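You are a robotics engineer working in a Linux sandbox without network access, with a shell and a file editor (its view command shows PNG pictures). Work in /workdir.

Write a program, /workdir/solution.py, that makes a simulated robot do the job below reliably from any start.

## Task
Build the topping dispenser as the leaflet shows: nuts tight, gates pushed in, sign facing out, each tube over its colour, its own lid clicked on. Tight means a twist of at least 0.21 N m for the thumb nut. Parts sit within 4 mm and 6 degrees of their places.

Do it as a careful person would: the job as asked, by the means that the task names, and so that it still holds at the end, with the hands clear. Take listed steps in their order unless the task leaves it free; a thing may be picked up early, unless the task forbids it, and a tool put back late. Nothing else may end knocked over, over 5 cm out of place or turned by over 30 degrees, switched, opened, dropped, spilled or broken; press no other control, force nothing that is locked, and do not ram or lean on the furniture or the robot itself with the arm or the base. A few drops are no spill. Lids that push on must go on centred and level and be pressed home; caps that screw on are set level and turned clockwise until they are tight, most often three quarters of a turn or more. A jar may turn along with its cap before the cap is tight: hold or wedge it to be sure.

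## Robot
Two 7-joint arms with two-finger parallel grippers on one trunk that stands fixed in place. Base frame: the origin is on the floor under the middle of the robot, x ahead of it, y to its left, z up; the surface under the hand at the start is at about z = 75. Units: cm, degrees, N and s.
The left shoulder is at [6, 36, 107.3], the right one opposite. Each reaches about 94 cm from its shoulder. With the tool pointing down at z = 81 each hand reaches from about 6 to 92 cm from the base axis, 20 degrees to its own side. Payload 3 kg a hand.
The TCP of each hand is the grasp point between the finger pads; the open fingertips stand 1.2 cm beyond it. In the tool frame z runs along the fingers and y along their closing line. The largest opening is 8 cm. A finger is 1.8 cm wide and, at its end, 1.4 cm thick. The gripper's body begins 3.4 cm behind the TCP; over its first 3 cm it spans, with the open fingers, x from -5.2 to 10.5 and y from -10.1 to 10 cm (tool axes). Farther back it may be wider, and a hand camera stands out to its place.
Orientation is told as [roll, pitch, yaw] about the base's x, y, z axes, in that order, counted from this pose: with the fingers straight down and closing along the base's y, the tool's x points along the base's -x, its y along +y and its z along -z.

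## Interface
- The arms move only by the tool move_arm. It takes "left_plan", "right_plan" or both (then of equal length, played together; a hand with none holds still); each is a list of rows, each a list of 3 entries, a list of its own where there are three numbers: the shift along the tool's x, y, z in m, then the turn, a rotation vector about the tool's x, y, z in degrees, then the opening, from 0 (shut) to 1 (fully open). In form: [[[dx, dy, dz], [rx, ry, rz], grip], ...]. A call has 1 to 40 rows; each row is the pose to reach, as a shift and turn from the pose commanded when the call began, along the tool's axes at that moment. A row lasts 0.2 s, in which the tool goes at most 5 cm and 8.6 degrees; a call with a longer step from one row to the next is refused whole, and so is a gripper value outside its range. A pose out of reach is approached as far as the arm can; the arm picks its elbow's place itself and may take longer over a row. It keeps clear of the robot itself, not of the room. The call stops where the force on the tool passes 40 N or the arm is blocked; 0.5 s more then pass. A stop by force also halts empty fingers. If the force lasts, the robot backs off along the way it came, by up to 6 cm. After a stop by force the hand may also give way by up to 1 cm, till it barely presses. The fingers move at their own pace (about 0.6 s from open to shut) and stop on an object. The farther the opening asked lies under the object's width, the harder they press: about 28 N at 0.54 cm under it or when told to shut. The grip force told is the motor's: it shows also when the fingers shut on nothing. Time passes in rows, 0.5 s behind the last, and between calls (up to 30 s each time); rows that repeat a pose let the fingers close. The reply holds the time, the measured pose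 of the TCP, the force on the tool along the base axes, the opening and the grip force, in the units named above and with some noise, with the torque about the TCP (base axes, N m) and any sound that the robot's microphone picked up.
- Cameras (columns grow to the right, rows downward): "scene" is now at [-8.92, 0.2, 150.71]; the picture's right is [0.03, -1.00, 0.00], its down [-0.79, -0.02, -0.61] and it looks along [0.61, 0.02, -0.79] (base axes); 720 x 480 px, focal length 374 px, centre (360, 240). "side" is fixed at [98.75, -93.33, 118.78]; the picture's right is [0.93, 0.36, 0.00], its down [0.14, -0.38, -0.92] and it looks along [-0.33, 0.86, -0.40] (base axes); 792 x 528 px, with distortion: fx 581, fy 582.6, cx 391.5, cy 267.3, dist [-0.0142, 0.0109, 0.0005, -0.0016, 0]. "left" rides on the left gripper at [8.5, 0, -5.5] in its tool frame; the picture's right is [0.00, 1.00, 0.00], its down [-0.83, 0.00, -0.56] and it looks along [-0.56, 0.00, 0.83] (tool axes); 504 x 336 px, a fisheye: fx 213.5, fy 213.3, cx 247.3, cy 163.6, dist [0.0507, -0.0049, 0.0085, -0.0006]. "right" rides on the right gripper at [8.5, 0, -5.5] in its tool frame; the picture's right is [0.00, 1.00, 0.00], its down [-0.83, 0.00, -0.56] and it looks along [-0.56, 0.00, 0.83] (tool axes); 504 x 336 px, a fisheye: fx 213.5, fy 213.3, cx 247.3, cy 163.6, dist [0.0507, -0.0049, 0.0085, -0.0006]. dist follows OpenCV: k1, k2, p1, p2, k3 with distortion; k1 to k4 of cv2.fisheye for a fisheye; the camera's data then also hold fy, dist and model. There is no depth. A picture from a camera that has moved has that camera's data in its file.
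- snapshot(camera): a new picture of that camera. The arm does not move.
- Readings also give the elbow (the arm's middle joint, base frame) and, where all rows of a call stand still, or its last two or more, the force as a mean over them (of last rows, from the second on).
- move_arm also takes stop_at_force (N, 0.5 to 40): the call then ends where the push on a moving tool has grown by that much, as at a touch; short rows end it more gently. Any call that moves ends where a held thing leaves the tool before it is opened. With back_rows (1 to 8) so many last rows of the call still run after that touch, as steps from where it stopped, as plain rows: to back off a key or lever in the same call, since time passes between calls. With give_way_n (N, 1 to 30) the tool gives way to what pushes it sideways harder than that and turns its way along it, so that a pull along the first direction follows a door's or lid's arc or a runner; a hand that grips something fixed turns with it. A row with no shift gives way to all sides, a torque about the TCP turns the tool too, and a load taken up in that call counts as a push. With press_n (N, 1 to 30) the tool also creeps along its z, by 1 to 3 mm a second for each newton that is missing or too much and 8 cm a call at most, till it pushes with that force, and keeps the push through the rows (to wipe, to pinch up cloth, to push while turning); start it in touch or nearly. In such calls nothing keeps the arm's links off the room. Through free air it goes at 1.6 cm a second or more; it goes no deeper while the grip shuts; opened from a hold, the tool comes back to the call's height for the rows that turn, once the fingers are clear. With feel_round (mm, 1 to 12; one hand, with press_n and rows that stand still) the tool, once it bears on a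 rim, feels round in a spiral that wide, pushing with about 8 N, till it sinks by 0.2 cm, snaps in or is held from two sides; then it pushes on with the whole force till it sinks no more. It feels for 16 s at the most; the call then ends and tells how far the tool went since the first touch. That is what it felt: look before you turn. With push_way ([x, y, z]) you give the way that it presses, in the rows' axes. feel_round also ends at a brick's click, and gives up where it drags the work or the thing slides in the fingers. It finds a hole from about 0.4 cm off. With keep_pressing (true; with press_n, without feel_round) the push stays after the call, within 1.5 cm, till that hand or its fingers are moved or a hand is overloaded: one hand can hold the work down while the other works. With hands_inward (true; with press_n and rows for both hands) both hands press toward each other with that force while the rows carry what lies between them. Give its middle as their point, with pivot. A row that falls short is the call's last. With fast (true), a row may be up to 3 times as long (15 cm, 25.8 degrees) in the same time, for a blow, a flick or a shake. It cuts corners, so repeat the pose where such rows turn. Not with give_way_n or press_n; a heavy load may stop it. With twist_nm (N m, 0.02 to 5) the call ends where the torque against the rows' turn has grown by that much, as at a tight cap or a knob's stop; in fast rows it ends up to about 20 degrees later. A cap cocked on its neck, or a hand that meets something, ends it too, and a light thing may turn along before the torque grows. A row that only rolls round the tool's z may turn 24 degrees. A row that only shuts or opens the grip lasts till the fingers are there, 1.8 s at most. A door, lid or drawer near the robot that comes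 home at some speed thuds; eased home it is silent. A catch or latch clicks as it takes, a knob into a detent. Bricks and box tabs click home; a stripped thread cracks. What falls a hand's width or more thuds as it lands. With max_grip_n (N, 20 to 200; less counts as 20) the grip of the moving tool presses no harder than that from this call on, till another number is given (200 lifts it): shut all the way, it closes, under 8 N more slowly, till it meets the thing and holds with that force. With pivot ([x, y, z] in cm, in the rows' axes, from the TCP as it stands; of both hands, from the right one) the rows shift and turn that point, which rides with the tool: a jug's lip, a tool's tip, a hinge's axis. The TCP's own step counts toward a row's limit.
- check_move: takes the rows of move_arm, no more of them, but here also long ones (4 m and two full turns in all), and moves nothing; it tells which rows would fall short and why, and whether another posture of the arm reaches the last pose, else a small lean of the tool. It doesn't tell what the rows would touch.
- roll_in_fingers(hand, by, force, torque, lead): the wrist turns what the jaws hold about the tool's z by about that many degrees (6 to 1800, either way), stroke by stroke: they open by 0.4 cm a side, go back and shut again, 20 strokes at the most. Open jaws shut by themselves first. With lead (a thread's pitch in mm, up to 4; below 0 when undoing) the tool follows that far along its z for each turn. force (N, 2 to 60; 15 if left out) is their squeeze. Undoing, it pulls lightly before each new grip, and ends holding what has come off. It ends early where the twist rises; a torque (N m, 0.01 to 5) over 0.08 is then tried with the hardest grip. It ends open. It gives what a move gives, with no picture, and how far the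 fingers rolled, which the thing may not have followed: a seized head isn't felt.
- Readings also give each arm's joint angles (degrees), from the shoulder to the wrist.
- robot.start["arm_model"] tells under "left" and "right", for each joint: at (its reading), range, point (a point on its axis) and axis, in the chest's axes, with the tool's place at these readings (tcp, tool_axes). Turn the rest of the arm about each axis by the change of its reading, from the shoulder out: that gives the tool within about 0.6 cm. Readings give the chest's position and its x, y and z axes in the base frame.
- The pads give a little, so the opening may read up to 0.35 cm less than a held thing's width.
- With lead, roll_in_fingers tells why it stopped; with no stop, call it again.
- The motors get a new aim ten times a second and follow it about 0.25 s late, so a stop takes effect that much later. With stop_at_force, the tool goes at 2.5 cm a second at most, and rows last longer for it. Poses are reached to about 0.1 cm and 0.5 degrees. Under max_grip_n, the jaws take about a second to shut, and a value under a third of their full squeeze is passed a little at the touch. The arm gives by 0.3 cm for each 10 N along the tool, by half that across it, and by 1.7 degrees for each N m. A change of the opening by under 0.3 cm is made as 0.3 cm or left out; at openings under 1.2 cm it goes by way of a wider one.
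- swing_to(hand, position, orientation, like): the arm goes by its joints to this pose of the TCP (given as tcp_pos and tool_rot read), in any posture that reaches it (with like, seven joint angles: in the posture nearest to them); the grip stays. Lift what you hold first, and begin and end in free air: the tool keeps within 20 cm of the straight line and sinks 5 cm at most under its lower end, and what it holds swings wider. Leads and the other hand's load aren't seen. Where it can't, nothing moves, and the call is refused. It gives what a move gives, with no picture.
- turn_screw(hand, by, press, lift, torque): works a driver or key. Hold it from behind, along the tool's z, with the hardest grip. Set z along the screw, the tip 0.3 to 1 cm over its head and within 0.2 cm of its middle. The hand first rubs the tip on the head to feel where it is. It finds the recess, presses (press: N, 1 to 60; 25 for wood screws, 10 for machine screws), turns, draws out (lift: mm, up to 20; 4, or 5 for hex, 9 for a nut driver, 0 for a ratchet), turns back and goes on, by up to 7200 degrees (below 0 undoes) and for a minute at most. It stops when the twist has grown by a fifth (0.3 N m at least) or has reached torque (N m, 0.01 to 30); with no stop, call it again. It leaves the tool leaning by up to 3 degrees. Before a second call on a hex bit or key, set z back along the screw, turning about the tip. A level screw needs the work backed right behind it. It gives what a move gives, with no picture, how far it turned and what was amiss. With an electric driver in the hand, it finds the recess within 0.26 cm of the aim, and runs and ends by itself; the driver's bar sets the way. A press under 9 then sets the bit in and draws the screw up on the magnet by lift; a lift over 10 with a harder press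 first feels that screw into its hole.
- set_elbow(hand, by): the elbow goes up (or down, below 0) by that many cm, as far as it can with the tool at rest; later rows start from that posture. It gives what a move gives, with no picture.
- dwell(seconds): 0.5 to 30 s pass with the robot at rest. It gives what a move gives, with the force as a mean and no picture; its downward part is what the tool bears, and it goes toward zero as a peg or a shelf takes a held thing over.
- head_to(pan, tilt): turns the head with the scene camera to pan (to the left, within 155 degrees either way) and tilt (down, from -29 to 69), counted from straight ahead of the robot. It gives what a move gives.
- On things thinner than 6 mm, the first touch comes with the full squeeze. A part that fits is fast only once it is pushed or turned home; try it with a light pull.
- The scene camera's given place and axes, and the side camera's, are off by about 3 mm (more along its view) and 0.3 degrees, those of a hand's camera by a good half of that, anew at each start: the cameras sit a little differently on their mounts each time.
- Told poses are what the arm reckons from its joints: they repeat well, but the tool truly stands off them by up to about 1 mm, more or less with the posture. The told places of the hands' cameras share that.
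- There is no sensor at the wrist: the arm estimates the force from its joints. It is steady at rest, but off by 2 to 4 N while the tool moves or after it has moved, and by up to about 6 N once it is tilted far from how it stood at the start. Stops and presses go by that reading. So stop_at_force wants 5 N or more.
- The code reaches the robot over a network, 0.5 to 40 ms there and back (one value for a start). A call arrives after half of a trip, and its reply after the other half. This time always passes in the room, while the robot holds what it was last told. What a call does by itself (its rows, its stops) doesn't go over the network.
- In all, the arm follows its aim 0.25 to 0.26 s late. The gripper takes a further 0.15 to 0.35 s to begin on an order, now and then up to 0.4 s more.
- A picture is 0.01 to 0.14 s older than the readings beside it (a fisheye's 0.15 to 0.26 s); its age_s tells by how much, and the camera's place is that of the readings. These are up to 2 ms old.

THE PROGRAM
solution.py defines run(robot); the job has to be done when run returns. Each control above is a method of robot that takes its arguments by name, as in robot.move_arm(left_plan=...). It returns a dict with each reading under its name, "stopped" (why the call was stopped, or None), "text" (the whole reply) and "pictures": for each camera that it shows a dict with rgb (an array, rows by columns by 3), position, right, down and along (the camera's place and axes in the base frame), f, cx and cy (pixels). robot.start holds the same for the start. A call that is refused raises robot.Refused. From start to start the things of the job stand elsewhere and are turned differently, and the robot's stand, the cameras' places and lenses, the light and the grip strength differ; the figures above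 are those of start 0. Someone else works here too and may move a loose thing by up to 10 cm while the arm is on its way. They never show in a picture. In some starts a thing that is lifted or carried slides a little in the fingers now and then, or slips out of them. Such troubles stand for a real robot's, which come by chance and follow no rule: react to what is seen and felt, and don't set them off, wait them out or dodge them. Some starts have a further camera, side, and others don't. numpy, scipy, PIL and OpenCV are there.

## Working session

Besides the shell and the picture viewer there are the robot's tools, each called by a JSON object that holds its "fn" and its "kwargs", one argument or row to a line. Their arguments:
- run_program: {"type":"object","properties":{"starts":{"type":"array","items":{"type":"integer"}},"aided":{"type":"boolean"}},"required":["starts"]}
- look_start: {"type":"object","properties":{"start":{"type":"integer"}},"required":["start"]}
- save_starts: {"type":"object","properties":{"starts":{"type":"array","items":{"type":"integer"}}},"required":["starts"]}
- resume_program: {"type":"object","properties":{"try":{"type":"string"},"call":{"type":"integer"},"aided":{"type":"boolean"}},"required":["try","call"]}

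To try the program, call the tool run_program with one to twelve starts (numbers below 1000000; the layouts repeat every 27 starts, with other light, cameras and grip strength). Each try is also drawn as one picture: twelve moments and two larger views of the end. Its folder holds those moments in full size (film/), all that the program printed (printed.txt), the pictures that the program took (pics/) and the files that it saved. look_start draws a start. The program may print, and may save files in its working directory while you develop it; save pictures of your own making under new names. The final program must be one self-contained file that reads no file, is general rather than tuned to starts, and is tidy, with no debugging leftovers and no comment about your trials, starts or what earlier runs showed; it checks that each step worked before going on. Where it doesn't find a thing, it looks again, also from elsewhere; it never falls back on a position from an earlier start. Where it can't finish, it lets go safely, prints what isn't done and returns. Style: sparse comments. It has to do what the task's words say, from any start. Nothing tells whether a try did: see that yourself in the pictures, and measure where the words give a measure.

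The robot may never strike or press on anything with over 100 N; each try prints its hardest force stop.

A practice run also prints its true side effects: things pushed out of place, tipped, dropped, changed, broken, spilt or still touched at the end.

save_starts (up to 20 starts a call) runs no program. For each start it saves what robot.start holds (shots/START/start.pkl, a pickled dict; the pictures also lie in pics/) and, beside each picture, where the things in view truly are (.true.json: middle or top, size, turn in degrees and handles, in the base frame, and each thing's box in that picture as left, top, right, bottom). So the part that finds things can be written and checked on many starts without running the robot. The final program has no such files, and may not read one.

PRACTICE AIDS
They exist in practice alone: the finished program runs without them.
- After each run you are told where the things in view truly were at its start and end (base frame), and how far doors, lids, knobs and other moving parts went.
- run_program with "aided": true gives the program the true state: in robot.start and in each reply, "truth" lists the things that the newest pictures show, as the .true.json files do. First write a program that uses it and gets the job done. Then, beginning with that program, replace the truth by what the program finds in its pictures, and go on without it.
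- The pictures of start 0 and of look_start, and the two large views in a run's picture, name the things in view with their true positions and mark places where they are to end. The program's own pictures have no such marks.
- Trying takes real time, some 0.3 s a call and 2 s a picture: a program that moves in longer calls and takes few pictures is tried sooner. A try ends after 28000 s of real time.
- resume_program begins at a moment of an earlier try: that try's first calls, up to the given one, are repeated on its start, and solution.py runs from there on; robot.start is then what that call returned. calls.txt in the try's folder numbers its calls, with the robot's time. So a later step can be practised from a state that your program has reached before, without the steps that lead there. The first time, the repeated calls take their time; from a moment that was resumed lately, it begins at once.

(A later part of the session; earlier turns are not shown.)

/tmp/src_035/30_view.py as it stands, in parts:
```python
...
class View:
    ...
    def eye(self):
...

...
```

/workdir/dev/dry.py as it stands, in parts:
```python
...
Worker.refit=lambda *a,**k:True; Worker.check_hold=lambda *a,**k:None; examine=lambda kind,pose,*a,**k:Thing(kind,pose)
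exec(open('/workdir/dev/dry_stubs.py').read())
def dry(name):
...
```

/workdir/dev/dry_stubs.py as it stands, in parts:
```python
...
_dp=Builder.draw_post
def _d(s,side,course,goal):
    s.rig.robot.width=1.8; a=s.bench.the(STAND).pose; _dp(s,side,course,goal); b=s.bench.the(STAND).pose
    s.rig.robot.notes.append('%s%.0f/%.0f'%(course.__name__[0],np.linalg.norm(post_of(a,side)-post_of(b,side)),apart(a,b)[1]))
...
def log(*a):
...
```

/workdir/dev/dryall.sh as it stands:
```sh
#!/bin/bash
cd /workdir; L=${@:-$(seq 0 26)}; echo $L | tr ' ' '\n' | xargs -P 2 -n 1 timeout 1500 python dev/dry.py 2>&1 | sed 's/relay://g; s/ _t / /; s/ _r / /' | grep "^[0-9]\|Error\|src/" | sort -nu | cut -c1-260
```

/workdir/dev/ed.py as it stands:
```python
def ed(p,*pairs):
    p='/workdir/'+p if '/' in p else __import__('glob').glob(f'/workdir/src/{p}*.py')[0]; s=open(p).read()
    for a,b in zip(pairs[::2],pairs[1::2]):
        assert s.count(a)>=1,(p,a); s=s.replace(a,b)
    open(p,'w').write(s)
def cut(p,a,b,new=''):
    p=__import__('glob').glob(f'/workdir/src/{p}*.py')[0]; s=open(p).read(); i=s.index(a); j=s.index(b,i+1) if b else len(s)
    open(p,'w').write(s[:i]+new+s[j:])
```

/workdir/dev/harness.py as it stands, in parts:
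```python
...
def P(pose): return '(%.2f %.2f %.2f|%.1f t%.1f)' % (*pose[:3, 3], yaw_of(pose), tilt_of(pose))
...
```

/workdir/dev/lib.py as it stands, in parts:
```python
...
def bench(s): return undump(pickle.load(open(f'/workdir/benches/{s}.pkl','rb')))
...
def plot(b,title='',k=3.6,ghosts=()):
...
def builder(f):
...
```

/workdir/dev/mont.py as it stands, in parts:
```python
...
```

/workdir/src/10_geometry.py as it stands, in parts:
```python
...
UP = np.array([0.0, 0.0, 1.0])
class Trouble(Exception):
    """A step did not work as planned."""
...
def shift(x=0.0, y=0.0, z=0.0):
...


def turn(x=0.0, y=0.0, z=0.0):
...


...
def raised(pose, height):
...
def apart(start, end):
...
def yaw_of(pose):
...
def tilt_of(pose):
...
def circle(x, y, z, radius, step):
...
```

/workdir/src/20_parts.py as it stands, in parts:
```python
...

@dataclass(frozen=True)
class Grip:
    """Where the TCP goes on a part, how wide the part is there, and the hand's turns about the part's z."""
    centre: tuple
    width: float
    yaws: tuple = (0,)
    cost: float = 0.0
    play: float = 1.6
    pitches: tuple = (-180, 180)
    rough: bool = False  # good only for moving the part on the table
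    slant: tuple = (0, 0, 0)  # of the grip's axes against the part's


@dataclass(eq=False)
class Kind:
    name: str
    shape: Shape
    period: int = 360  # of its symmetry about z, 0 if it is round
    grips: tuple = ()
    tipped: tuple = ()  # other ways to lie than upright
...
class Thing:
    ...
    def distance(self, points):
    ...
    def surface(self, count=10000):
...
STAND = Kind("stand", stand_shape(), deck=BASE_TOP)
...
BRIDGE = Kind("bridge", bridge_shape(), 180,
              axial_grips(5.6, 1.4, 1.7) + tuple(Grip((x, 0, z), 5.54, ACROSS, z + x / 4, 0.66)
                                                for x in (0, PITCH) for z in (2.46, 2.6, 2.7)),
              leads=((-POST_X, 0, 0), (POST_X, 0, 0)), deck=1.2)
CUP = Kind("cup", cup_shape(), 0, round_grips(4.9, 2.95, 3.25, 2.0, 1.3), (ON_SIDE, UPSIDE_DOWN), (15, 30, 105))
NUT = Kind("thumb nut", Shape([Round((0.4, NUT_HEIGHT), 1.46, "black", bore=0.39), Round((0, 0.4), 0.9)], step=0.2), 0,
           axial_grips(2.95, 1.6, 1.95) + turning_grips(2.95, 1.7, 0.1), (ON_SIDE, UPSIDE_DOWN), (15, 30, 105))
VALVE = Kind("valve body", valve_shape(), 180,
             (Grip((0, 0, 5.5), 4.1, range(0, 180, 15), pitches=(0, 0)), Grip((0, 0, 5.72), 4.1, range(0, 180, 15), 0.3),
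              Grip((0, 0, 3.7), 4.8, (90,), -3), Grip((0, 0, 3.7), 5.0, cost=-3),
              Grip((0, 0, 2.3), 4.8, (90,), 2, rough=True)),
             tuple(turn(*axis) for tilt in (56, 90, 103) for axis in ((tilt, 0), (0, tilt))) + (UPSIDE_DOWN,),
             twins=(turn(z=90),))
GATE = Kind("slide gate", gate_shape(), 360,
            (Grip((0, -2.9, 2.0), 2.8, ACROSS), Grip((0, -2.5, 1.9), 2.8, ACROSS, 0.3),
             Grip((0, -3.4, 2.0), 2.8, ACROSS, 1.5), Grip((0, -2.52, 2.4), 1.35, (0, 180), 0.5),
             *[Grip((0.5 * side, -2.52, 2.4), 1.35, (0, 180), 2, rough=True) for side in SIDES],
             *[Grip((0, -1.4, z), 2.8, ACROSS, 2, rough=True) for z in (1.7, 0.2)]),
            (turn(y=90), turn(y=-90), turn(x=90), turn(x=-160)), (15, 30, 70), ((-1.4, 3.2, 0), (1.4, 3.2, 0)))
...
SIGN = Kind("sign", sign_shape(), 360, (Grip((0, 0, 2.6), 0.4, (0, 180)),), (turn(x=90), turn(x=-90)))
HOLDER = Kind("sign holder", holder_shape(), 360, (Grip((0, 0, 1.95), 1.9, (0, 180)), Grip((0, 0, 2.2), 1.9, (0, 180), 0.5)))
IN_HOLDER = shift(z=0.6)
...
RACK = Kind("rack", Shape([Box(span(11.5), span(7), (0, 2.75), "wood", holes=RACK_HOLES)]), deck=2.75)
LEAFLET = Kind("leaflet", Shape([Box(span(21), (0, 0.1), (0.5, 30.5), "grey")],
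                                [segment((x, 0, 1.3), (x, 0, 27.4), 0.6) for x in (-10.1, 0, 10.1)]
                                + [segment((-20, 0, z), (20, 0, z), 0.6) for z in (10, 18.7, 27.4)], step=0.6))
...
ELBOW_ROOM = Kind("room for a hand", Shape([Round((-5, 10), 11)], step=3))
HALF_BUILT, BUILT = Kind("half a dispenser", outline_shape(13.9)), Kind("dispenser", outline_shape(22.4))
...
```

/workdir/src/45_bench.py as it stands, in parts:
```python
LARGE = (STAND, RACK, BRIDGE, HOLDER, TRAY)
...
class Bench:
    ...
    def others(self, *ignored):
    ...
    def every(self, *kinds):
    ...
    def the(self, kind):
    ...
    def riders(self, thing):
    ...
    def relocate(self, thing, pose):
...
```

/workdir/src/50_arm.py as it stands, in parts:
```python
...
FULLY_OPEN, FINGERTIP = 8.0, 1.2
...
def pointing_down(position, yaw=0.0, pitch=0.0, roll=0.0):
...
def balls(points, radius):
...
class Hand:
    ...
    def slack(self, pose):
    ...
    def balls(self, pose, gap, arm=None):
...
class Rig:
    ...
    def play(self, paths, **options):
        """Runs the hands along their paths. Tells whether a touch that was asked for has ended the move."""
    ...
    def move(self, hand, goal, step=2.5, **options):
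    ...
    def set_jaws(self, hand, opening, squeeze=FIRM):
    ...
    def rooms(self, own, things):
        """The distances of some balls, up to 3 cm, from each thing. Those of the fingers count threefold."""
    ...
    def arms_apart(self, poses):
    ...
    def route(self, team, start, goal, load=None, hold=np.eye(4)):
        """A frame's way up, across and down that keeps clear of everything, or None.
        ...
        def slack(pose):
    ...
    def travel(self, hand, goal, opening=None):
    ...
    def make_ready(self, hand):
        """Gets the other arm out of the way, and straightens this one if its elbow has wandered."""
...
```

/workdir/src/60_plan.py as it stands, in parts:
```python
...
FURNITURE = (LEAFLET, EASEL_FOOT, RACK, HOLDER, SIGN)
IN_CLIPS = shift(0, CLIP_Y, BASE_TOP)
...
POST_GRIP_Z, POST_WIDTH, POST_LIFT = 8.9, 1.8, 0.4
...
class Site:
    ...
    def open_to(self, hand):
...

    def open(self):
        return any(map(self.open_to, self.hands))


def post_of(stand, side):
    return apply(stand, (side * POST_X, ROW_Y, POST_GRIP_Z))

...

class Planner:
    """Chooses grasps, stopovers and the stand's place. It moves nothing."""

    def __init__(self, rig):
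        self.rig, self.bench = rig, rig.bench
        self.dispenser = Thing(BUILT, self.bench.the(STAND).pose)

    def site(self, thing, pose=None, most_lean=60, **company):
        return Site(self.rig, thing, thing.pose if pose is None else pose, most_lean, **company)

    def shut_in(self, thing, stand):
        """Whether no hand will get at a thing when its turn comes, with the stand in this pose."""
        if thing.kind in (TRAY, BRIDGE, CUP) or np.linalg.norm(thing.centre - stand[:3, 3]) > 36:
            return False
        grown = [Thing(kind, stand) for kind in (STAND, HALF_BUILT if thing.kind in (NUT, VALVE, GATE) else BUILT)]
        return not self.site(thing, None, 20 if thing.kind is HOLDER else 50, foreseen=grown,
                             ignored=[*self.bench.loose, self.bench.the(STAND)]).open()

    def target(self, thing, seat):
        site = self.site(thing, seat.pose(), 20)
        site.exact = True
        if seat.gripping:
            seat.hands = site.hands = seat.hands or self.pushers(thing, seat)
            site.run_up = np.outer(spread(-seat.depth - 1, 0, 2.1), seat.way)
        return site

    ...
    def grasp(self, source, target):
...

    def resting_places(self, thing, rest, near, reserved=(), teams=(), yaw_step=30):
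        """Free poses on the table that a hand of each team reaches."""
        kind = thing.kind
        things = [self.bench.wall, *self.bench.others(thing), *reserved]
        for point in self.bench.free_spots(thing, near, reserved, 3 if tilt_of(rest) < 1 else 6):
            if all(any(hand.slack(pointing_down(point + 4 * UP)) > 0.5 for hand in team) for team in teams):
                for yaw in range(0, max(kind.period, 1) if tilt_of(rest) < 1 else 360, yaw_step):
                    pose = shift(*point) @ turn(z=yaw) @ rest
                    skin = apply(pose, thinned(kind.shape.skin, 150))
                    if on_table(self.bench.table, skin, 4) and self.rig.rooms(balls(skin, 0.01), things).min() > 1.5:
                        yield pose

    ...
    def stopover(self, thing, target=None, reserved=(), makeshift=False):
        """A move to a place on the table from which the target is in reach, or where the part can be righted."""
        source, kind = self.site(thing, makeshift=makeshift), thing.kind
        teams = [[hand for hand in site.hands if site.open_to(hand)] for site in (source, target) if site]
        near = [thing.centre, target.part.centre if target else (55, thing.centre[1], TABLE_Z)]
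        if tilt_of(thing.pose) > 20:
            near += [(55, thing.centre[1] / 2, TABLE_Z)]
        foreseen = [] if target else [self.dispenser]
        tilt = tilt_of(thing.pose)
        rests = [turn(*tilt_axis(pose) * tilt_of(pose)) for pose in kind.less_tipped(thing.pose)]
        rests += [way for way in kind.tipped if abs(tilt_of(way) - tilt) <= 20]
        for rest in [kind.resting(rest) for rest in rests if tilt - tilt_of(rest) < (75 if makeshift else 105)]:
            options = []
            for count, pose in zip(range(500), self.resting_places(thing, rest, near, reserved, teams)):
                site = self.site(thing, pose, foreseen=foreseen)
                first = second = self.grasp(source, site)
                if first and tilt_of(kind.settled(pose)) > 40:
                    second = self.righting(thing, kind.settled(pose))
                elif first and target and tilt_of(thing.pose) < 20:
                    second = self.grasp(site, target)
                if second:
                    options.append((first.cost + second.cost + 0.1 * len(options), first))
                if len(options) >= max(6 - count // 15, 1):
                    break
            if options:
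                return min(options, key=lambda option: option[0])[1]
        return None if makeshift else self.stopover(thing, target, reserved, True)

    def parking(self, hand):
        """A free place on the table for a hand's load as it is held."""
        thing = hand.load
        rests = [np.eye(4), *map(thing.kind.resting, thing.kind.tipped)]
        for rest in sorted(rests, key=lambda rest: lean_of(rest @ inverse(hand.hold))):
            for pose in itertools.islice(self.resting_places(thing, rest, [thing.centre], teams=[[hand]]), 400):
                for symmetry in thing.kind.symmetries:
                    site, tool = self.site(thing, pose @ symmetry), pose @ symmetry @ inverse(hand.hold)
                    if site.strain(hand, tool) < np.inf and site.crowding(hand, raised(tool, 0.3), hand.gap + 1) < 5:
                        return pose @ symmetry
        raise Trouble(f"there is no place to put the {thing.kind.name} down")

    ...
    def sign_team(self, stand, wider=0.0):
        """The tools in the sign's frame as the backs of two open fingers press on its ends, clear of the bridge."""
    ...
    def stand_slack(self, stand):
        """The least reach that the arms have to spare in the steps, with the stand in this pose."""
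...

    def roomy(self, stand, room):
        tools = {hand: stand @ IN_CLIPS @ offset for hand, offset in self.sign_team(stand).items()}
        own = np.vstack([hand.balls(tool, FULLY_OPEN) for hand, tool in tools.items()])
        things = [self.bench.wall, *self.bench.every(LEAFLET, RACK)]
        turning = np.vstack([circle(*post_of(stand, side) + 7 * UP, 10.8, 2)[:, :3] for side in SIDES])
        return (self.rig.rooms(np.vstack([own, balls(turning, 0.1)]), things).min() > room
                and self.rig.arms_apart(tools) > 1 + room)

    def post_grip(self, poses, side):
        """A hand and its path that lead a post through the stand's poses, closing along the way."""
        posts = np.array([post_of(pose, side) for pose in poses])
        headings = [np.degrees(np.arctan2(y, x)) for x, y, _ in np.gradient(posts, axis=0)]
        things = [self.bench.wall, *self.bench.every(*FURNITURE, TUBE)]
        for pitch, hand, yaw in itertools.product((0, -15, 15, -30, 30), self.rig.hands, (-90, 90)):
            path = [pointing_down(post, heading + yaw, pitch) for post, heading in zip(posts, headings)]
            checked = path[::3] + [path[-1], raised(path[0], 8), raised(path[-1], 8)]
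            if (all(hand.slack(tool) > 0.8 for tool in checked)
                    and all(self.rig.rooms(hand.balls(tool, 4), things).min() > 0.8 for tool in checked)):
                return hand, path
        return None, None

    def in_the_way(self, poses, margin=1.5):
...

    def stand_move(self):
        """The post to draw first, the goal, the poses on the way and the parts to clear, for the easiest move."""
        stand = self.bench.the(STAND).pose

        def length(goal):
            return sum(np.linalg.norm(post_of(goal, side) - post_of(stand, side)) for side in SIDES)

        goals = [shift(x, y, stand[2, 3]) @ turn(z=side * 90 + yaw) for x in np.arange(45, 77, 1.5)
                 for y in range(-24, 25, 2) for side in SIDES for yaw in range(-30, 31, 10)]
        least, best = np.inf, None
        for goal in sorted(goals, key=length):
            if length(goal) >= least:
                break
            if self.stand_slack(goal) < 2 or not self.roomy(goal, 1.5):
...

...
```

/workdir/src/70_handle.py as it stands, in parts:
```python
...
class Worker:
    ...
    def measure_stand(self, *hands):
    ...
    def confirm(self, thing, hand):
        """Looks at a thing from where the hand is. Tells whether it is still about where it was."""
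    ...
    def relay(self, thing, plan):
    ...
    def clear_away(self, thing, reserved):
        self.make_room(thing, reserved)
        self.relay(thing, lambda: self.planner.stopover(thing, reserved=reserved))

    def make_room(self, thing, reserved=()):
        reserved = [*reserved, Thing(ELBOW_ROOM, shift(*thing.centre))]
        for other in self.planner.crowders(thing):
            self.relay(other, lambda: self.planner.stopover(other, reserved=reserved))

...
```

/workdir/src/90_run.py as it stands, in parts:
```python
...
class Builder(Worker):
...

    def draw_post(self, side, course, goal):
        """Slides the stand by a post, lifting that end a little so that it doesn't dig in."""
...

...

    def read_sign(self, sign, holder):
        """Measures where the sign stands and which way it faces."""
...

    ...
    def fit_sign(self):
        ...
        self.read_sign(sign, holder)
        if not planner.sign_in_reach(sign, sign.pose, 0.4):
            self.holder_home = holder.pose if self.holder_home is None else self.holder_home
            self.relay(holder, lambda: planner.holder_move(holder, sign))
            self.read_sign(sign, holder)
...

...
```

View /tmp/m.png

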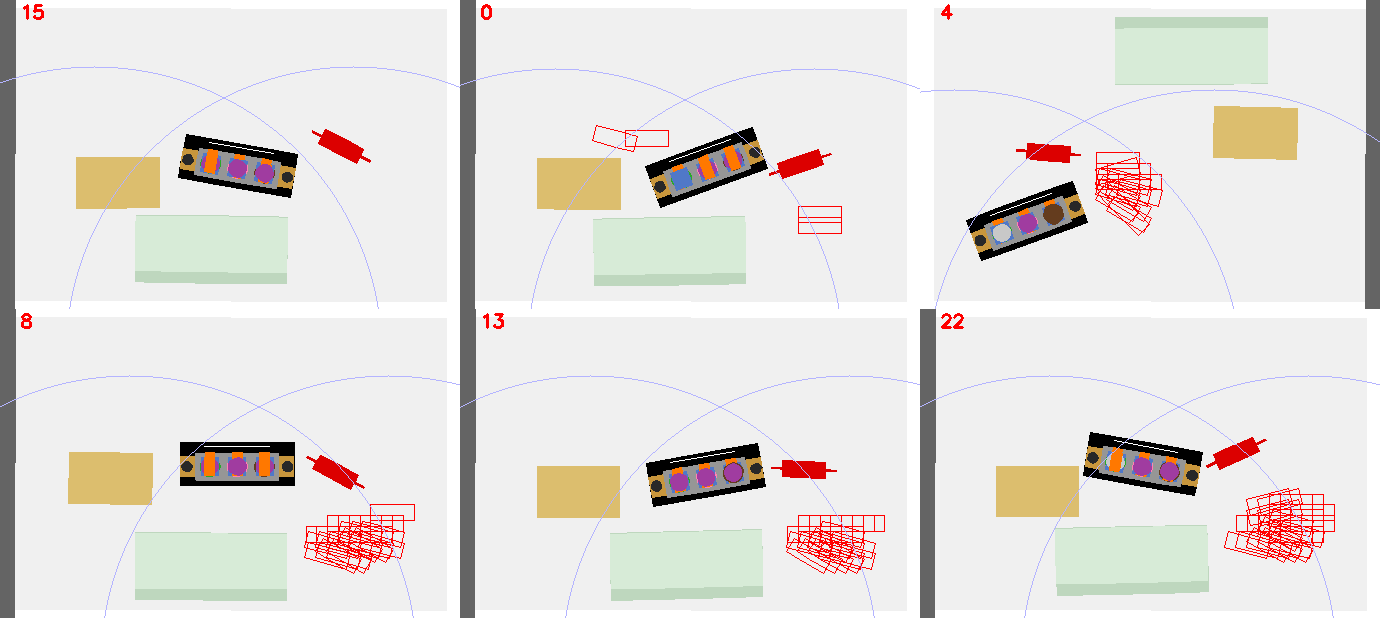

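```bash
cd /workdir && cat > /tmp/e.py <<'E'
exec(open('/workdir/dev/ed.py').read())
cut('60','    def shut_in(self','    def target(self','''    def finished(self, stand, outline=BUILT):
        """A planner for the bench as it will be when the dispenser is built on a stand in this pose."""
        rig = copy.copy(self.rig)
        rig.bench = copy.copy(self.bench)
        rig.bench.things = [*self.bench.every(*FURNITURE), Thing(STAND, stand), Thing(outline, stand)]
        return Planner(rig)

    def shut_in(self, thing, stand):
        """Whether no hand will get at a loose part when its turn comes."""
        later = self.finished(stand, HALF_BUILT if thing.kind in (NUT, VALVE, GATE) else BUILT)
        return thing.kind is not CUP and not later.site(thing, None, 50).open()

''')
cut('60','    def roomy(self','    def post_grip(self','''    def in_reach(self, stand, room):
        """Whether the hands have reach and room to spare for building on a stand in this pose."""
        if self.stand_slack(stand) < room + 0.3:
            return False
        tools = {hand: stand @ IN_CLIPS @ offset for hand, offset in self.sign_team(stand).items()}
        own = np.vstack([hand.balls(tool, FULLY_OPEN) for hand, tool in tools.items()])
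        things = [self.bench.wall, *self.bench.every(LEAFLET, RACK)]
        turning = np.vstack([circle(*post_of(stand, side) + 7 * UP, 10.8, 2)[:, :3] for side in SIDES])
        return (self.rig.rooms(np.vstack([own, balls(turning, 0.1)]), things).min() > room
                and self.rig.arms_apart(tools) > 1 + room)

''')
cut('60','    def stand_move(self',None,'''    def stand_ways(self, first, goals):
        """Ways that begin with the given draws and go on to a goal, with the parts in their way, the easiest first."""
        start = first[-1].poses[-1] if first else self.bench.the(STAND).pose
        queue = sorted((sum(np.linalg.norm(post_of(goal, end) - post_of(start, end)) for end in SIDES), k, side, None)
                       for k, goal in enumerate(goals) for side in SIDES)
        while queue:
            length, k, side, way = heapq.heappop(queue)
            if way:
                yield way
                continue
            tow = Draw(towed, side, start, goals[k])
            draws = [*first, tow, Draw(swung, -side, tow.poses[-1], goals[k])]
            blocking = self.in_the_way([pose for draw in draws for pose in draw.poses])
            if not any(thing.kind in FURNITURE for thing in blocking):
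                cost = length + sum(5 + 2 * thing.kind.shape.radius for thing in blocking)
                heapq.heappush(queue, (cost, k, side, (draws, sorted(blocking, key=lambda each: each.kind not in LARGE))))

    def stand_move(self):
        """Draws that bring the stand within reach, and the parts to clear away before."""
        stand = self.bench.the(STAND).pose
        goals = [shift(x, y, stand[2, 3]) @ turn(z=side * 90 + yaw) for x in np.arange(45, 77, 1.5)
                 for y in range(-24, 25, 2) for side in SIDES for yaw in range(-30, 31, 10)]
        swings = [Draw(swung, side, stand, stand @ turn(z=angle * way)) for angle in (25, 50, 80)
                  for way in SIDES for side in SIDES]
        openings = [[]] + [[swing] for swing in swings if self.post_grip(swing)[0]
                           and not any(thing.kind in FURNITURE for thing in self.in_the_way(swing.poses))]
        for room in (1.5, 0.9):
            good, verdicts = [goal for goal in goals if self.in_reach(goal, room)], {}
            for draws, blocking in (way for first in openings for way in self.stand_ways(first, good)):
                goal = draws[-1].goal
                if verdicts.get(id(goal), True) and all(self.post_grip(draw)[0] for draw in draws):
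                    verdicts[id(goal)] = verdicts.get(id(goal)) or self.finished(goal).holder_move(room + 0.3)
                    if verdicts[id(goal)] and all(self.stopover(thing, reserved=swept_by(draws))
                                                  for thing in blocking if thing.kind in LARGE):
                        return draws, blocking
        raise Trouble("there is no place for the stand")

    def sign_in_reach(self, pose, room):
        """Whether both hands can take the sign in this pose and bring it over the clips."""
        stand, sign = self.bench.the(STAND).pose, self.bench.the(SIGN)
        things = [self.bench.wall, *self.bench.others(sign, self.bench.the(HOLDER))]
        tools = {hand: pose @ offset for hand, offset in self.sign_team(stand, 1).items()}
        return (all(hand.slack(raised(tool, height)) > room for hand, tool in tools.items() for height in (0, 6))
                and all(self.rig.rooms(hand.balls(tool, FULLY_OPEN), things).min() > room for hand, tool in tools.items())
                and self.rig.arms_apart(tools) > 1.2 + room
                and self.rig.route(self.sign_team(stand), raised(pose, 2), raised(stand @ IN_CLIPS, 3), sign) is not None)

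    def holder_move(self, *rooms):
        """A move of the holder that brings the sign within reach of both hands, with as much room as can be."""
        holder, yaw = self.bench.the(HOLDER), 90 * np.sign(self.bench.the(STAND).pose[1, 0])
        source, yaws = self.site(holder, most_lean=20), yaw + np.array([0, -15, 15, -30, 30])
        team = [hand for hand in self.rig.hands if source.open_to(hand)]
        for room in rooms:
            for pose in self.resting_places(holder, np.eye(4), [holder.centre], teams=[team], yaws=yaws):
                if self.sign_in_reach(pose @ IN_HOLDER, room) and (grasp := self.grasp(source, self.site(holder, pose))):
                    return grasp
        return None
''')
ed('60','teams=(), yaw_step=30):','teams=(), yaws=None):',
'''                for yaw in range(0, max(kind.period, 1) if tilt_of(rest) < 1 else 360, yaw_step):
''','''                for yaw in yaws:
''',
'''        kind = thing.kind
        things = [self.bench.wall, *self.bench.others(thing), *reserved]
''','''        kind, things = thing.kind, [self.bench.wall, *self.bench.others(thing, *self.bench.riders(thing)), *reserved]
        if yaws is None:
            yaws = range(0, max(kind.period, 1) if tilt_of(rest) < 1 else 360, 30)
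''',
'''    def post_grip(self, poses, side):
        """A hand and its path that lead a post through the stand's poses, closing along the way."""
        posts = np.array([post_of(pose, side) for pose in poses])
''','''    def post_grip(self, draw):
        """A hand and its path that lead a post through a draw, closing along the way."""
        posts = np.array([post_of(pose, draw.side) for pose in draw.poses])
''',
'''class Planner:
''','''@dataclass
class Draw:
    """One move of the stand by the post on one side."""
    course: callable
    side: int
    start: np.ndarray
    goal: np.ndarray

    @cached_property
    def poses(self):
        return self.course(self.start, self.side, self.goal)


def swept_by(draws):
    return [Thing(STAND, pose) for draw in draws for pose in draw.poses[::-3]]


class Planner:
''')
cut('90','    def draw_post(self','    def read_sign','''    def draw_post(self, draw):
        """Slides the stand by a post, lifting that end a little so that it doesn't dig in."""
        rig, stand = self.rig, self.bench.the(STAND)
        for _ in range(3):
            draw = replace(draw, start=stand.pose)
            if np.linalg.norm(post_of(draw.poses[-1], draw.side) - post_of(stand.pose, draw.side)) < 0.7:
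                return
            hand, path = self.planner.post_grip(draw)
            if not hand or self.planner.in_the_way(draw.poses, 0.5):
                return
            rig.make_ready(hand)
            rig.travel(hand, raised(path[0], 9), FULLY_OPEN)
            if self.confirm(stand, hand):
                rig.set_jaws(hand, 4)
                if rig.move(hand, path[0], 0.5, stop_at_force=8) and apart(hand.pose, path[0])[0] > 0.5:
                    raise Trouble("the fingers met something beside the post")
                rig.set_jaws(hand, 0)
                log("  draw", draw.course.__name__, hand.name, P(stand.pose), P(draw.poses[-1]), hand.gap)  #DEV
                if abs(hand.gap - POST_WIDTH) < 0.5:
                    rig.play({hand: [raised(tool, POST_LIFT) for tool in path[:1] * 2 + path] + path[-1:] * 2})
                    self.bench.relocate(stand, draw.poses[-1])
                rig.set_jaws(hand, 4)
                rig.move(hand, raised(hand.pose, 6), 1)
                return self.measure_stand(hand)

    def place_stand(self):
        """Brings the stand to where both hands will reach its front, clearing its way first."""
        stand, planner = self.bench.the(STAND), self.planner
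        for _ in range(5):
            if planner.in_reach(stand.pose, 0.5) and planner.finished(stand.pose).holder_move(0.9):
                break
            draws, blocking = planner.stand_move()
            planner.dispenser.pose = draws[-1].goal
            log(" stand", P(stand.pose), [(d.course.__name__, d.side, P(d.poses[-1])) for d in draws], [thing.kind.name for thing in blocking])  #DEV
            for thing in blocking:
                self.clear_away(thing, swept_by(draws))
            for draw in draws:
                self.draw_post(draw)
        else:
            raise Trouble("the stand doesn't come within reach")
        planner.dispenser.pose = stand.pose
        for thing in self.bench.loose:
            if planner.shut_in(thing, stand.pose):
                self.clear_away(thing, [])

''')
ed('90','planner.sign_in_reach(sign, sign.pose, 0.4)','planner.sign_in_reach(sign.pose, 0.4)','planner.holder_move(holder, sign)','planner.holder_move(1.8, 1.2, 0.6)')
ed('dev/dry_stubs.py','''def _d(s,side,course,goal):
    s.rig.robot.width=1.8; a=s.bench.the(STAND).pose; _dp(s,side,course,goal);''','''def _d(s,draw):
    side,course=draw.side,draw.course; s.rig.robot.width=1.8; a=s.bench.the(STAND).pose; _dp(s,draw);''')
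E
python /tmp/e.py; head -30 src/10_geometry.py
```

```text
"""Builds the topping dispenser in the leaflet's order. Lengths in cm, angles in degrees."""
import contextlib
import copy
import itertools
import time
from collections import Counter
from dataclasses import dataclass, replace
from functools import cached_property, lru_cache, partial

import cv2
import numpy as np
from scipy.spatial.distance import cdist
from scipy.spatial.transform import Rotation

TABLE_Z = 75.0
UP = np.array([0.0, 0.0, 1.0])


class Trouble(Exception):
    """A step did not work as planned."""


# ---------------------------------------------------------------- poses and solids

def shift(x=0.0, y=0.0, z=0.0):
    pose = np.eye(4)
    pose[:3, 3] = x, y, z
    return pose
```

```bash
cd /workdir && sed -i 's/^import itertools$/import heapq\nimport itertools/' src/10_geometry.py && NOSAVE=1 LAST=1 timeout 570 dev/dryall.sh 5 17 25 15 0 7
```

```text
(no output)
```

```bash
cd /workdir && ps aux | grep dry.py | grep -v grep | cut -c1-150; pkill -f dry.py; cat > /tmp/a.py <<'E'
exec(open('/workdir/dev/lib.py').read())
import cProfile,pstats,signal
B=builder('dry/%s_01'%sys.argv[1]); pl=B.planner
for nm in ('holder_move','stopover'):
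    def w(f,nm):
        def g(s,*a,**k):
            t=time.time(); r=f(s,*a,**k); print(nm,P(s.bench.the(STAND).pose) if nm[0]=='h' else a[0].kind.name,bool(r),'%.1f'%(time.time()-t),flush=True); return r
        return g
    setattr(Planner,nm,w(getattr(Planner,nm),nm))
def h(*a): raise Trouble('timeout')
signal.signal(signal.SIGALRM,h); signal.alarm(int(sys.argv[2]))
t=time.time()
try: d,b=pl.stand_move(); print([(x.course.__name__,x.side,P(x.poses[-1])) for x in d],[x.kind.name for x in b])
except Trouble as e: print(e)
print(sys.argv[1],time.time()-t)
E
python /tmp/a.py 5 100 > /tmp/o1 & python /tmp/a.py 17 100 > /tmp/o2; wait; cat /tmp/o1 /tmp/o2
```

```text
agent     3376  0.0  0.0   7696  3224 ?        S    22:35   0:00 timeout 1500 python dev/dry.py 5
agent     3380  0.0  0.0   7696  3292 ?        S    22:36   0:00 timeout 1500 python dev/dry.py 25
holder_move (60.00 4.00 75.00|80.0 t0.0) False 0.4
holder_move (60.00 4.00 75.00|70.0 t0.0) False 0.4
holder_move (58.50 4.00 75.00|90.0 t0.0) False 0.3
holder_move (58.50 4.00 75.00|80.0 t0.0) False 0.3
holder_move (57.00 4.00 75.00|90.0 t0.0) False 0.5
holder_move (57.00 4.00 75.00|80.0 t0.0) False 0.5
holder_move (57.00 2.00 75.00|60.0 t0.0) False 0.4
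holder_move (57.00 2.00 75.00|70.0 t0.0) False 0.7
holder_move (57.00 4.00 75.00|70.0 t0.0) True 0.6
stopover bridge False 0.3
stopover bridge False 0.7
holder_move (55.50 4.00 75.00|90.0 t0.0) False 0.5
holder_move (55.50 2.00 75.00|70.0 t0.0) False 0.8
holder_move (55.50 4.00 75.00|80.0 t0.0) True 0.4
stopover bridge False 0.3
stopover bridge False 0.6
holder_move (55.50 4.00 75.00|70.0 t0.0) True 0.5
stopover bridge False 0.3
stopover bridge False 0.6
holder_move (54.00 4.00 75.00|80.0 t0.0) True 0.3
stopover bridge False 0.3
stopover bridge False 0.7
holder_move (58.50 4.00 75.00|70.0 t0.0) False 0.4
holder_move (52.50 4.00 75.00|80.0 t0.0) True 0.2
stopover bridge False 0.3
stopover bridge False 0.7
holder_move (58.50 2.00 75.00|90.0 t0.0) False 0.3
stopover bridge False 0.3
stopover bridge False 0.7
stopover bridge False 0.3
stopover bridge False 0.7
holder_move (58.50 2.00 75.00|70.0 t0.0) False 0.4
stopover bridge False 0.3
stopover bridge False 0.7
stopover bridge False 0.3
stopover bridge False 0.7
stopover bridge False 0.3
stopover bridge False 0.7
stopover bridge False 0.3
stopover bridge False 0.8
stopover bridge False 0.3
stopover bridge False 0.8
stopover bridge False 0.3
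stopover bridge False 0.7
stopover bridge False 0.3
stopover bridge False 0.7
stopover bridge False 0.3
stopover bridge False 0.7
holder_move (60.00 4.00 75.00|80.0 t0.0) False 0.4
holder_move (60.00 4.00 75.00|70.0 t0.0) False 0.4
holder_move (58.50 4.00 75.00|90.0 t0.0) False 0.3
holder_move (58.50 4.00 75.00|80.0 t0.0) True 0.4
stopover bridge False 0.3
stopover bridge False 0.6
holder_move (58.50 4.00 75.00|60.0 t0.0) False 0.4
holder_move (57.00 4.00 75.00|90.0 t0.0) True 0.4
stopover bridge False 0.3
stopover bridge False 0.6
holder_move (57.00 4.00 75.00|80.0 t0.0) True 0.3
stopover bridge False 0.3
stopover bridge False 0.6
holder_move (57.00 2.00 75.00|60.0 t0.0) False 0.4
holder_move (57.00 2.00 75.00|70.0 t0.0) True 0.2
stopover bridge False 0.3
stopover bridge False 0.7
holder_move (57.00 4.00 75.00|70.0 t0.0) True 0.2
stopover bridge False 0.3
stopover bridge False 0.7
holder_move (55.50 4.00 75.00|90.0 t0.0) True 0.4
timeout
5 100.00131964683533
holder_move (45.00 -8.00 75.00|120.0 t0.0) True 0.2
[('swung', 1, '(54.74 -2.49 75.00|-120.4 t0.0)'), ('towed', 1, '(52.43 12.19 75.00|-160.4 t0.0)'), ('swung', -1, '(45.00 -7.98 75.00|120.0 t0.0)')] ['valve body', 'slide gate', 'cup', 'cup']
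17 33.23607039451599
```

```bash
cd /workdir && cat > /tmp/e.py <<'E'
exec(open('/workdir/dev/ed.py').read())
cut('60','    def finished(self','    def shut_in(self','''    def imagined(self, things):
        """A planner for a bench with other things on it."""
        rig = copy.copy(self.rig)
        rig.bench = copy.copy(self.bench)
        rig.bench.things = things
        return Planner(rig)

    def finished(self, stand, outline=BUILT):
        return self.imagined([*self.bench.every(*FURNITURE), Thing(STAND, stand), Thing(outline, stand)])

''')
ed('60','''                    if verdicts[id(goal)] and all(self.stopover(thing, reserved=swept_by(draws))
                                                  for thing in blocking if thing.kind in LARGE):
''','''                    if verdicts[id(goal)]:
''','''    def parking(self, hand):''','''    def vacancy(self, thing, reserved):
        """A place for a large part, and the fewest small ones that have to leave it."""
        loose, options = self.bench.loose, []
        for pose in self.imagined(self.bench.others(*loose)).resting_places(thing, np.eye(4), [thing.centre], reserved):
            place = Thing(thing.kind, pose)
            options.append((place, [other for other in loose if place.distance(other.surface(40)).min() < 2]))
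        for place, tenants in sorted(options, key=lambda option: len(option[1])):
            if self.grasp(self.site(thing), self.site(thing, place.pose, ignored=tenants, foreseen=[self.dispenser])):
                return place, tenants
        raise Trouble(f"there is no place to put the {thing.kind.name} aside")

    def parking(self, hand):''',
'''def swept_by(draws):
    return [Thing(STAND, pose) for draw in draws for pose in draw.poses[::-3]]
''','''def passed_by(draws):
    return [pose for draw in draws for pose in draw.poses]
''','self.in_the_way([pose for draw in draws for pose in draw.poses])','self.in_the_way(passed_by(draws))',
'(draws, sorted(blocking, key=lambda each: each.kind not in LARGE))','(draws, blocking)')
ed('90','''            for thing in blocking:
                self.clear_away(thing, swept_by(draws))
''','''            for thing in sorted(blocking, key=lambda each: each.kind not in LARGE):
                if thing in planner.in_the_way(passed_by(draws)):
                    self.clear_away(thing, [Thing(STAND, pose) for pose in passed_by(draws)[::-3]])
''')
ed('70','''        self.make_room(thing, reserved)
        self.relay(thing, lambda: self.planner.stopover(thing, reserved=reserved))
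''','''        self.make_room(thing, reserved)
        if thing.kind in LARGE and not self.planner.stopover(thing, reserved=reserved):
            place, tenants = self.planner.vacancy(thing, reserved)
            for other in tenants:
                self.clear_away(other, [*reserved, place, *[Thing(ELBOW_ROOM, each.pose) for each in (thing, place)]])
        self.relay(thing, lambda: self.planner.stopover(thing, reserved=reserved))
''')
E
python /tmp/e.py; cat > dev/dryall.sh <<'E'
#!/bin/bash
cd /workdir; L=${@:-$(seq 0 26)}; echo $L | tr ' ' '\n' | xargs -P 2 -n 1 timeout ${TO:-500} python dev/dry.py 2>&1 | sed -u 's/relay://g; s/ _t / /; s/ _r / /; s/ !\([789]\|1[01]\):bridge-[0-9.]*//g; s/ !1[234]:valve body-0.[0-6]//g' | grep --line-buffered "^[0-9d]\|Error\|src/" | stdbuf -oL cut -c1-260
E
NOSAVE=1 LAST=1 TO=200 dev/dryall.sh 5 17 25 15 0 7
```

```text
17 ok calls 81 rows 606 44s 1:body 1:gate 1:cup 1:cup s13/25 t23/40 s39/80 
5 FAIL 1 stand: there is no way to take the bridge [place_stand clear_away relay take] calls 0 rows 0 132s 1:bridge <1:way to take the bridge> 1:bridge <1:way to take the bridge> 1:bridge <1:way to take the bridge> 1:bridge <1:way to take the bridge> 1:bridge 
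0 ok calls 58 rows 416 24s 1:bridge 1:lid 1:tube t10/19 s36/72 
7 ok calls 104 rows 777 47s 1:tray 1:nut 1:cup 1:nut 1:gate t7/11 s61/163 1:lid 
```

```bash
cd /workdir && cat > /tmp/b.py <<'E'
exec(open('/workdir/dev/lib.py').read())
B=builder('dry/%s_01'%sys.argv[1]); pl=B.planner
d,b=pl.stand_move(); pl.dispenser.pose=d[-1].goal; br=B.bench.the(BRIDGE); res=[Thing(STAND,p) for p in passed_by(d)[::-3]]
t=time.time(); place,ten=pl.vacancy(br,res); print(P(place.pose),[x.kind.name for x in ten],time.time()-t,[h.name for h in B.rig.hands if pl.site(br).open_to(h)],[h.slack(pointing_down(place.pose[:3,3]+4*UP)) for h in B.rig.hands])
print(pl.grasp(pl.site(br),pl.site(br,place.pose,foreseen=[pl.dispenser])).grip)
cv2.imwrite('/tmp/m.png',plot(B.bench,ghosts=res+[place],k=6))
E
python /tmp/a.py 25 70 > /tmp/o1 & python /tmp/a.py 15 70 > /tmp/o2; wait; for f in /tmp/o1 /tmp/o2; do wc -l $f; tail -12 $f; done; python /tmp/b.py 5
```

```text
2 /tmp/o1
timeout
25 70.00120258331299
31 /tmp/o2
holder_move (61.50 0.00 75.00|80.0 t0.0) False 0.3
holder_move (55.50 -8.00 75.00|80.0 t0.0) False 0.5
holder_move (54.00 -4.00 75.00|90.0 t0.0) False 1.8
holder_move (54.00 -6.00 75.00|80.0 t0.0) False 0.7
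holder_move (60.00 -2.00 75.00|80.0 t0.0) False 0.3
holder_move (54.00 -6.00 75.00|90.0 t0.0) False 1.8
holder_move (60.00 -2.00 75.00|90.0 t0.0) False 0.3
holder_move (60.00 0.00 75.00|90.0 t0.0) False 0.3
holder_move (54.00 -8.00 75.00|80.0 t0.0) False 0.6
holder_move (52.50 -4.00 75.00|90.0 t0.0) True 1.5
[('towed', -1, '(66.56 -11.60 75.00|33.2 t0.0)'), ('swung', 1, '(52.50 -4.00 75.00|90.0 t0.0)')] ['bridge', 'brown lid', 'cup', 'thumb nut']
15 27.32808756828308
(87.41 15.33 75.00|90.0 t0.0) [] 1.9190130233764648 ['left', 'right'] [np.float64(-3.8455522627206733), np.float64(-16.048737496000868)]
Grip(centre=(7.6, 0, 2.6), width=5.54, yaws=(90, 270), cost=4.5, play=0.66, pitches=(-180, 180), rough=False, slant=(0, 0, 0))
```

View /tmp/m.png

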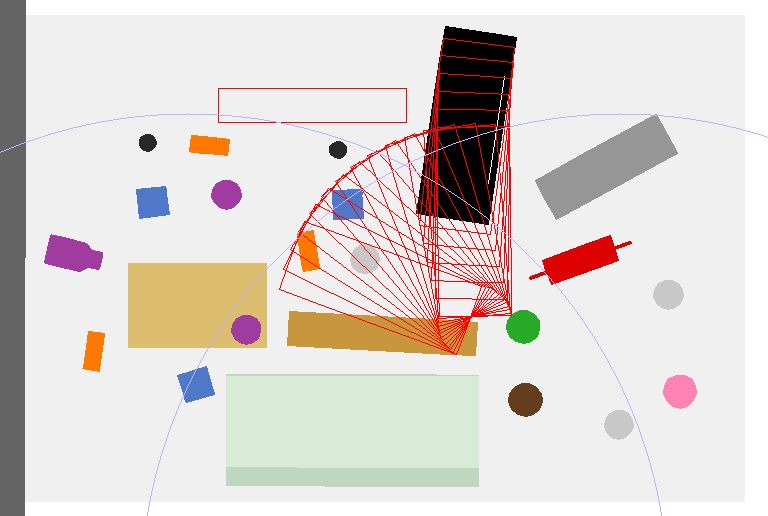

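```bash
cd /workdir && cat > /tmp/e.py <<'E'
exec(open('/workdir/dev/ed.py').read())
ed('60','''        loose, options = self.bench.loose, []
        for pose in self.imagined(self.bench.others(*loose)).resting_places(thing, np.eye(4), [thing.centre], reserved):
''','''        loose, source, options = self.bench.loose, self.site(thing), []
        bare = self.imagined(self.bench.others(*loose))
        for pose in bare.resting_places(thing, np.eye(4), [thing.centre], reserved, [source.takers()]):
''','self.grasp(self.site(thing), self.site(thing, place.pose,','self.grasp(source, self.site(thing, place.pose,',
'''    def open(self):
        return any(map(self.open_to, self.hands))
''','''    def open(self):
        return any(map(self.open_to, self.hands))

    def takers(self):
        return list(filter(self.open_to, self.hands))
''','teams = [[hand for hand in site.hands if site.open_to(hand)] for site in (source, target) if site]','teams = [site.takers() for site in (source, target) if site]',
'''        team = [hand for hand in self.rig.hands if source.open_to(hand)]
''','','teams=[team], yaws=yaws','teams=[source.takers()], yaws=yaws')
E
python /tmp/e.py; cat > /tmp/b.py <<'E'
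exec(open('/workdir/dev/lib.py').read())
B=builder('dry/%s_01'%sys.argv[1]); pl=B.planner; stand=B.bench.the(STAND).pose
goals = [shift(x, y, stand[2, 3]) @ turn(z=side * 90 + yaw) for x in np.arange(45, 77, 1.5) for y in range(-24, 25, 2) for side in SIDES for yaw in range(-30, 31, 10)]
good=[g for g in goals if pl.in_reach(g,1.5)]; print(len(good),Counter(round(yaw_of(g)) for g in good))
C=Counter(); ex={}
for g in good[::3]:
    for side in SIDES:
        tow=Draw(towed,side,stand,g); sw=Draw(swung,-side,tow.poses[-1],g)
        key=(side,tuple(t.kind.name for t in pl.in_the_way(tow.poses) if t.kind in FURNITURE),tuple(t.kind.name for t in pl.in_the_way(sw.poses) if t.kind in FURNITURE),bool(pl.post_grip(tow)[0]),bool(pl.post_grip(sw)[0]))
        C[key]+=1; ex[key]=[Thing(STAND,p) for p in passed_by([tow,sw])[::-5]]
ims=[]
for k,n in C.most_common(): print(n,k); ims.append(plot(B.bench,n,ghosts=ex[k]))
ims=[plot(B.bench,'goals',ghosts=[Thing(STAND,g) for g in good])]+ims
cv2.imwrite('/tmp/m.png',np.vstack([np.hstack(ims[:3]),np.hstack(ims[3:6])]))
E
python /tmp/b.py 25
```

```text
389 Counter({80: 109, 90: 94, 100: 77, 70: 60, 110: 37, 60: 9, 120: 3})
50 (1, ('leaflet', 'easel', 'rack'), ('leaflet', 'easel'), False, False)
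37 (1, ('leaflet', 'easel', 'rack'), ('leaflet', 'easel', 'sign holder', 'sign'), False, False)
24 (1, ('leaflet', 'easel', 'rack'), ('leaflet', 'easel', 'rack'), False, False)
22 (-1, (), ('rack',), True, False)
17 (-1, ('sign holder', 'sign'), (), True, True)
15 (1, ('leaflet', 'easel', 'rack'), ('leaflet', 'easel', 'sign'), False, False)
14 (-1, ('sign holder', 'sign'), ('leaflet', 'easel'), True, True)
14 (-1, (), ('rack',), True, True)
10 (-1, (), ('sign holder', 'sign'), True, False)
9 (-1, ('sign holder', 'sign'), ('sign holder', 'sign'), True, True)
6 (-1, ('sign holder',), ('sign holder', 'sign'), True, True)
5 (-1, (), ('leaflet', 'easel', 'rack'), True, True)
4 (-1, ('sign holder', 'sign'), ('easel',), True, True)
4 (-1, (), (), True, False)
3 (-1, ('sign',), ('leaflet', 'easel'), True, True)
3 (-1, ('sign holder', 'sign'), ('leaflet', 'easel', 'sign holder', 'sign'), True, True)
3 (-1, (), ('sign',), True, False)
3 (-1, ('sign',), ('rack',), True, True)
2 (-1, ('sign holder',), ('leaflet', 'easel', 'sign'), True, True)
2 (-1, ('sign holder', 'sign'), ('sign',), True, True)
2 (1, ('leaflet', 'easel', 'rack'), ('easel', 'rack'), False, False)
2 (-1, ('sign holder',), (), True, True)
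1 (1, ('leaflet', 'easel', 'rack'), ('leaflet', 'easel', 'rack', 'sign holder', 'sign'), False, False)
1 (1, ('leaflet', 'easel', 'rack'), ('leaflet', 'easel', 'sign holder'), False, False)
1 (-1, ('sign',), ('easel',), True, True)
1 (-1, (), ('easel', 'rack'), True, False)
1 (-1, (), ('leaflet', 'easel', 'rack'), True, False)
1 (-1, (), ('sign holder', 'sign'), True, True)
1 (-1, ('sign holder',), ('sign',), True, True)
1 (-1, ('sign',), (), True, True)
1 (-1, (), ('sign',), True, True)
```

View /tmp/m.png

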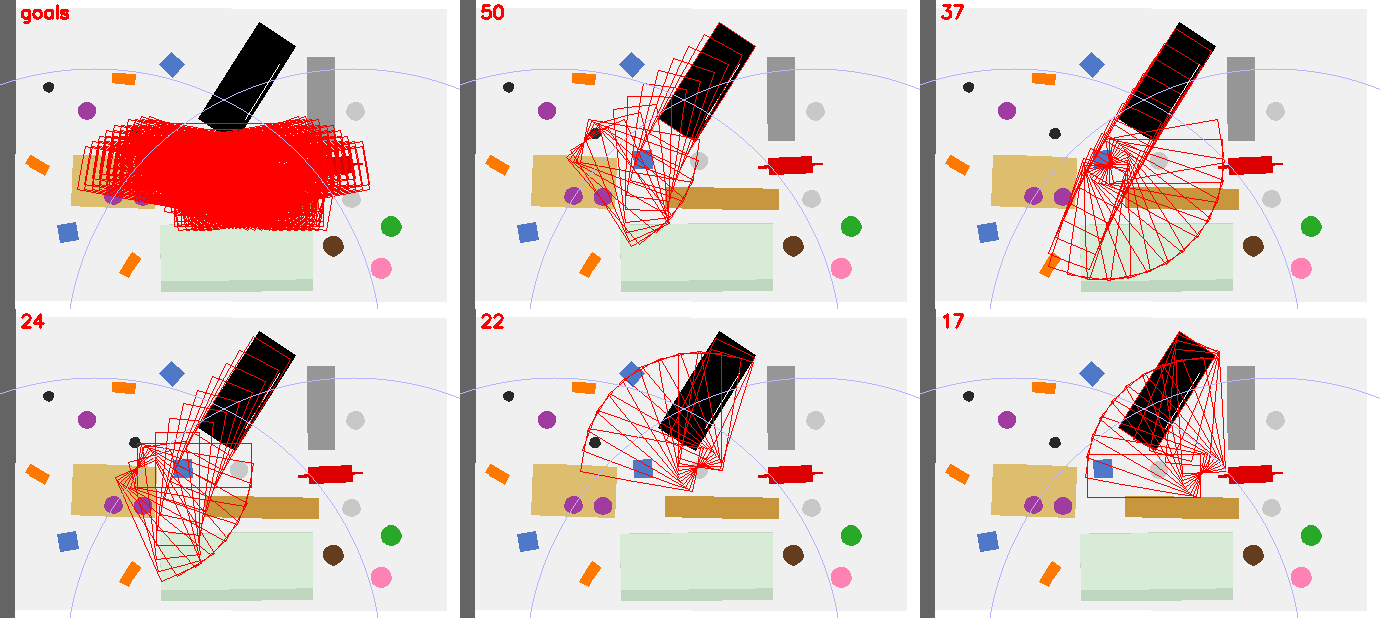

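```bash
cd /workdir && cat > /tmp/e.py <<'E'
exec(open('/workdir/dev/ed.py').read())
cut('60','        swings = [Draw(swung','            for draws, blocking in (way','''        changes = [(towed, shift(*10 * turn(z=yaw)[:3, 0]) @ stand) for yaw in (180, 135, -135, 90, -90)]
        changes += [(swung, stand @ turn(z=angle * way)) for angle in (25, 50, 80) for way in SIDES]
        firsts = [Draw(course, side, stand, goal) for course, goal in changes for side in SIDES]
        openings = [[]] + [[draw] for draw in firsts if self.passable(draw.poses) and self.post_grip(draw)[0]]
        for room in (1.5, 0.9):
            good, verdicts = [goal for goal in goals if self.in_reach(goal, room) and self.passable([stand, goal])], {}
''')
ed('60','''    def stand_ways(self''','''    def passable(self, poses):
        return not any(thing.kind in FURNITURE for thing in self.in_the_way(poses))

    def stand_ways(self''','''            blocking = self.in_the_way(passed_by(draws))
            if not any(thing.kind in FURNITURE for thing in blocking):
''','''            if self.passable(passed_by(draws)):
                blocking = self.in_the_way(passed_by(draws))
''')
E
python /tmp/e.py; NOSAVE=1 LAST=1 TO=200 dev/dryall.sh 25 5 17 15
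```

```text
5 ok calls 100 rows 675 40s 1:lid 1:bridge 1:lid 1:cup 1:body 1:gate t17/9 s35/69 
17 ok calls 81 rows 600 44s 1:body 1:gate 1:cup 1:cup t9/17 t29/48 s40/80 
```

```bash
cd /workdir && python /tmp/a.py 25 60 > /tmp/o1 & cd /workdir; NOSAVE=1 LAST=1 timeout 70 python -u dev/dry.py 15 -v > /tmp/o2; wait; tail -30 /tmp/o1; cut -c1-250 /tmp/o2 | tail -20
```

```text
holder_move (57.00 0.00 75.00|60.0 t0.0) False 0.4
there is no place for the stand
25 41.89987134933472
STEP 1 stand
 stand (80.74 -4.67 75.00|43.1 t0.0) [('towed', -1, '(66.56 -11.60 75.00|33.2 t0.0)'), ('swung', 1, '(52.50 -4.00 75.00|90.0 t0.0)')] ['bridge', 'brown lid', 'cup', 'thumb nut']
 take bridge (51.46 -10.66 75.00|89.5 t0.0) left Grip(centre=(0, 0, 2.6), width=5.54, yaws=(90, 270), cost=2.6, play=0.66, pitches=(-180, 180), rough=False, slant=(0, 0, 0)) lean 10 6.29
  no way True
 take bridge (51.46 -10.66 75.00|89.5 t0.0) left Grip(centre=(0, 0, 2.6), width=5.54, yaws=(90, 270), cost=2.6, play=0.66, pitches=(-180, 180), rough=False, slant=(0, 0, 0)) lean 10 7.37
   elbow [ 0.01 -0.01 -0.01] [44.11 34.    0.   96.49  8.2  57.05 38.68]
  gripped 5.54 0.1 [0. 0. 0.] [ 0.  0.  0.  0.  0. -0.]
   elbow [ 0.01 -0.01 -0.02] [ 72.95  53.55   0.    76.48 -12.96  47.75 -98.5 ]
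 take brown lid (59.50 -19.16 75.00|-0.0 t0.0) right Grip(centre=(0, 0, 1.4), width=5.6, yaws=(0,), cost=0.0, play=1.6, pitches=(-180, 180), rough=False, slant=(0, 0, 0)) lean 0 1.51
TROUBLE the left hand has no free way
```

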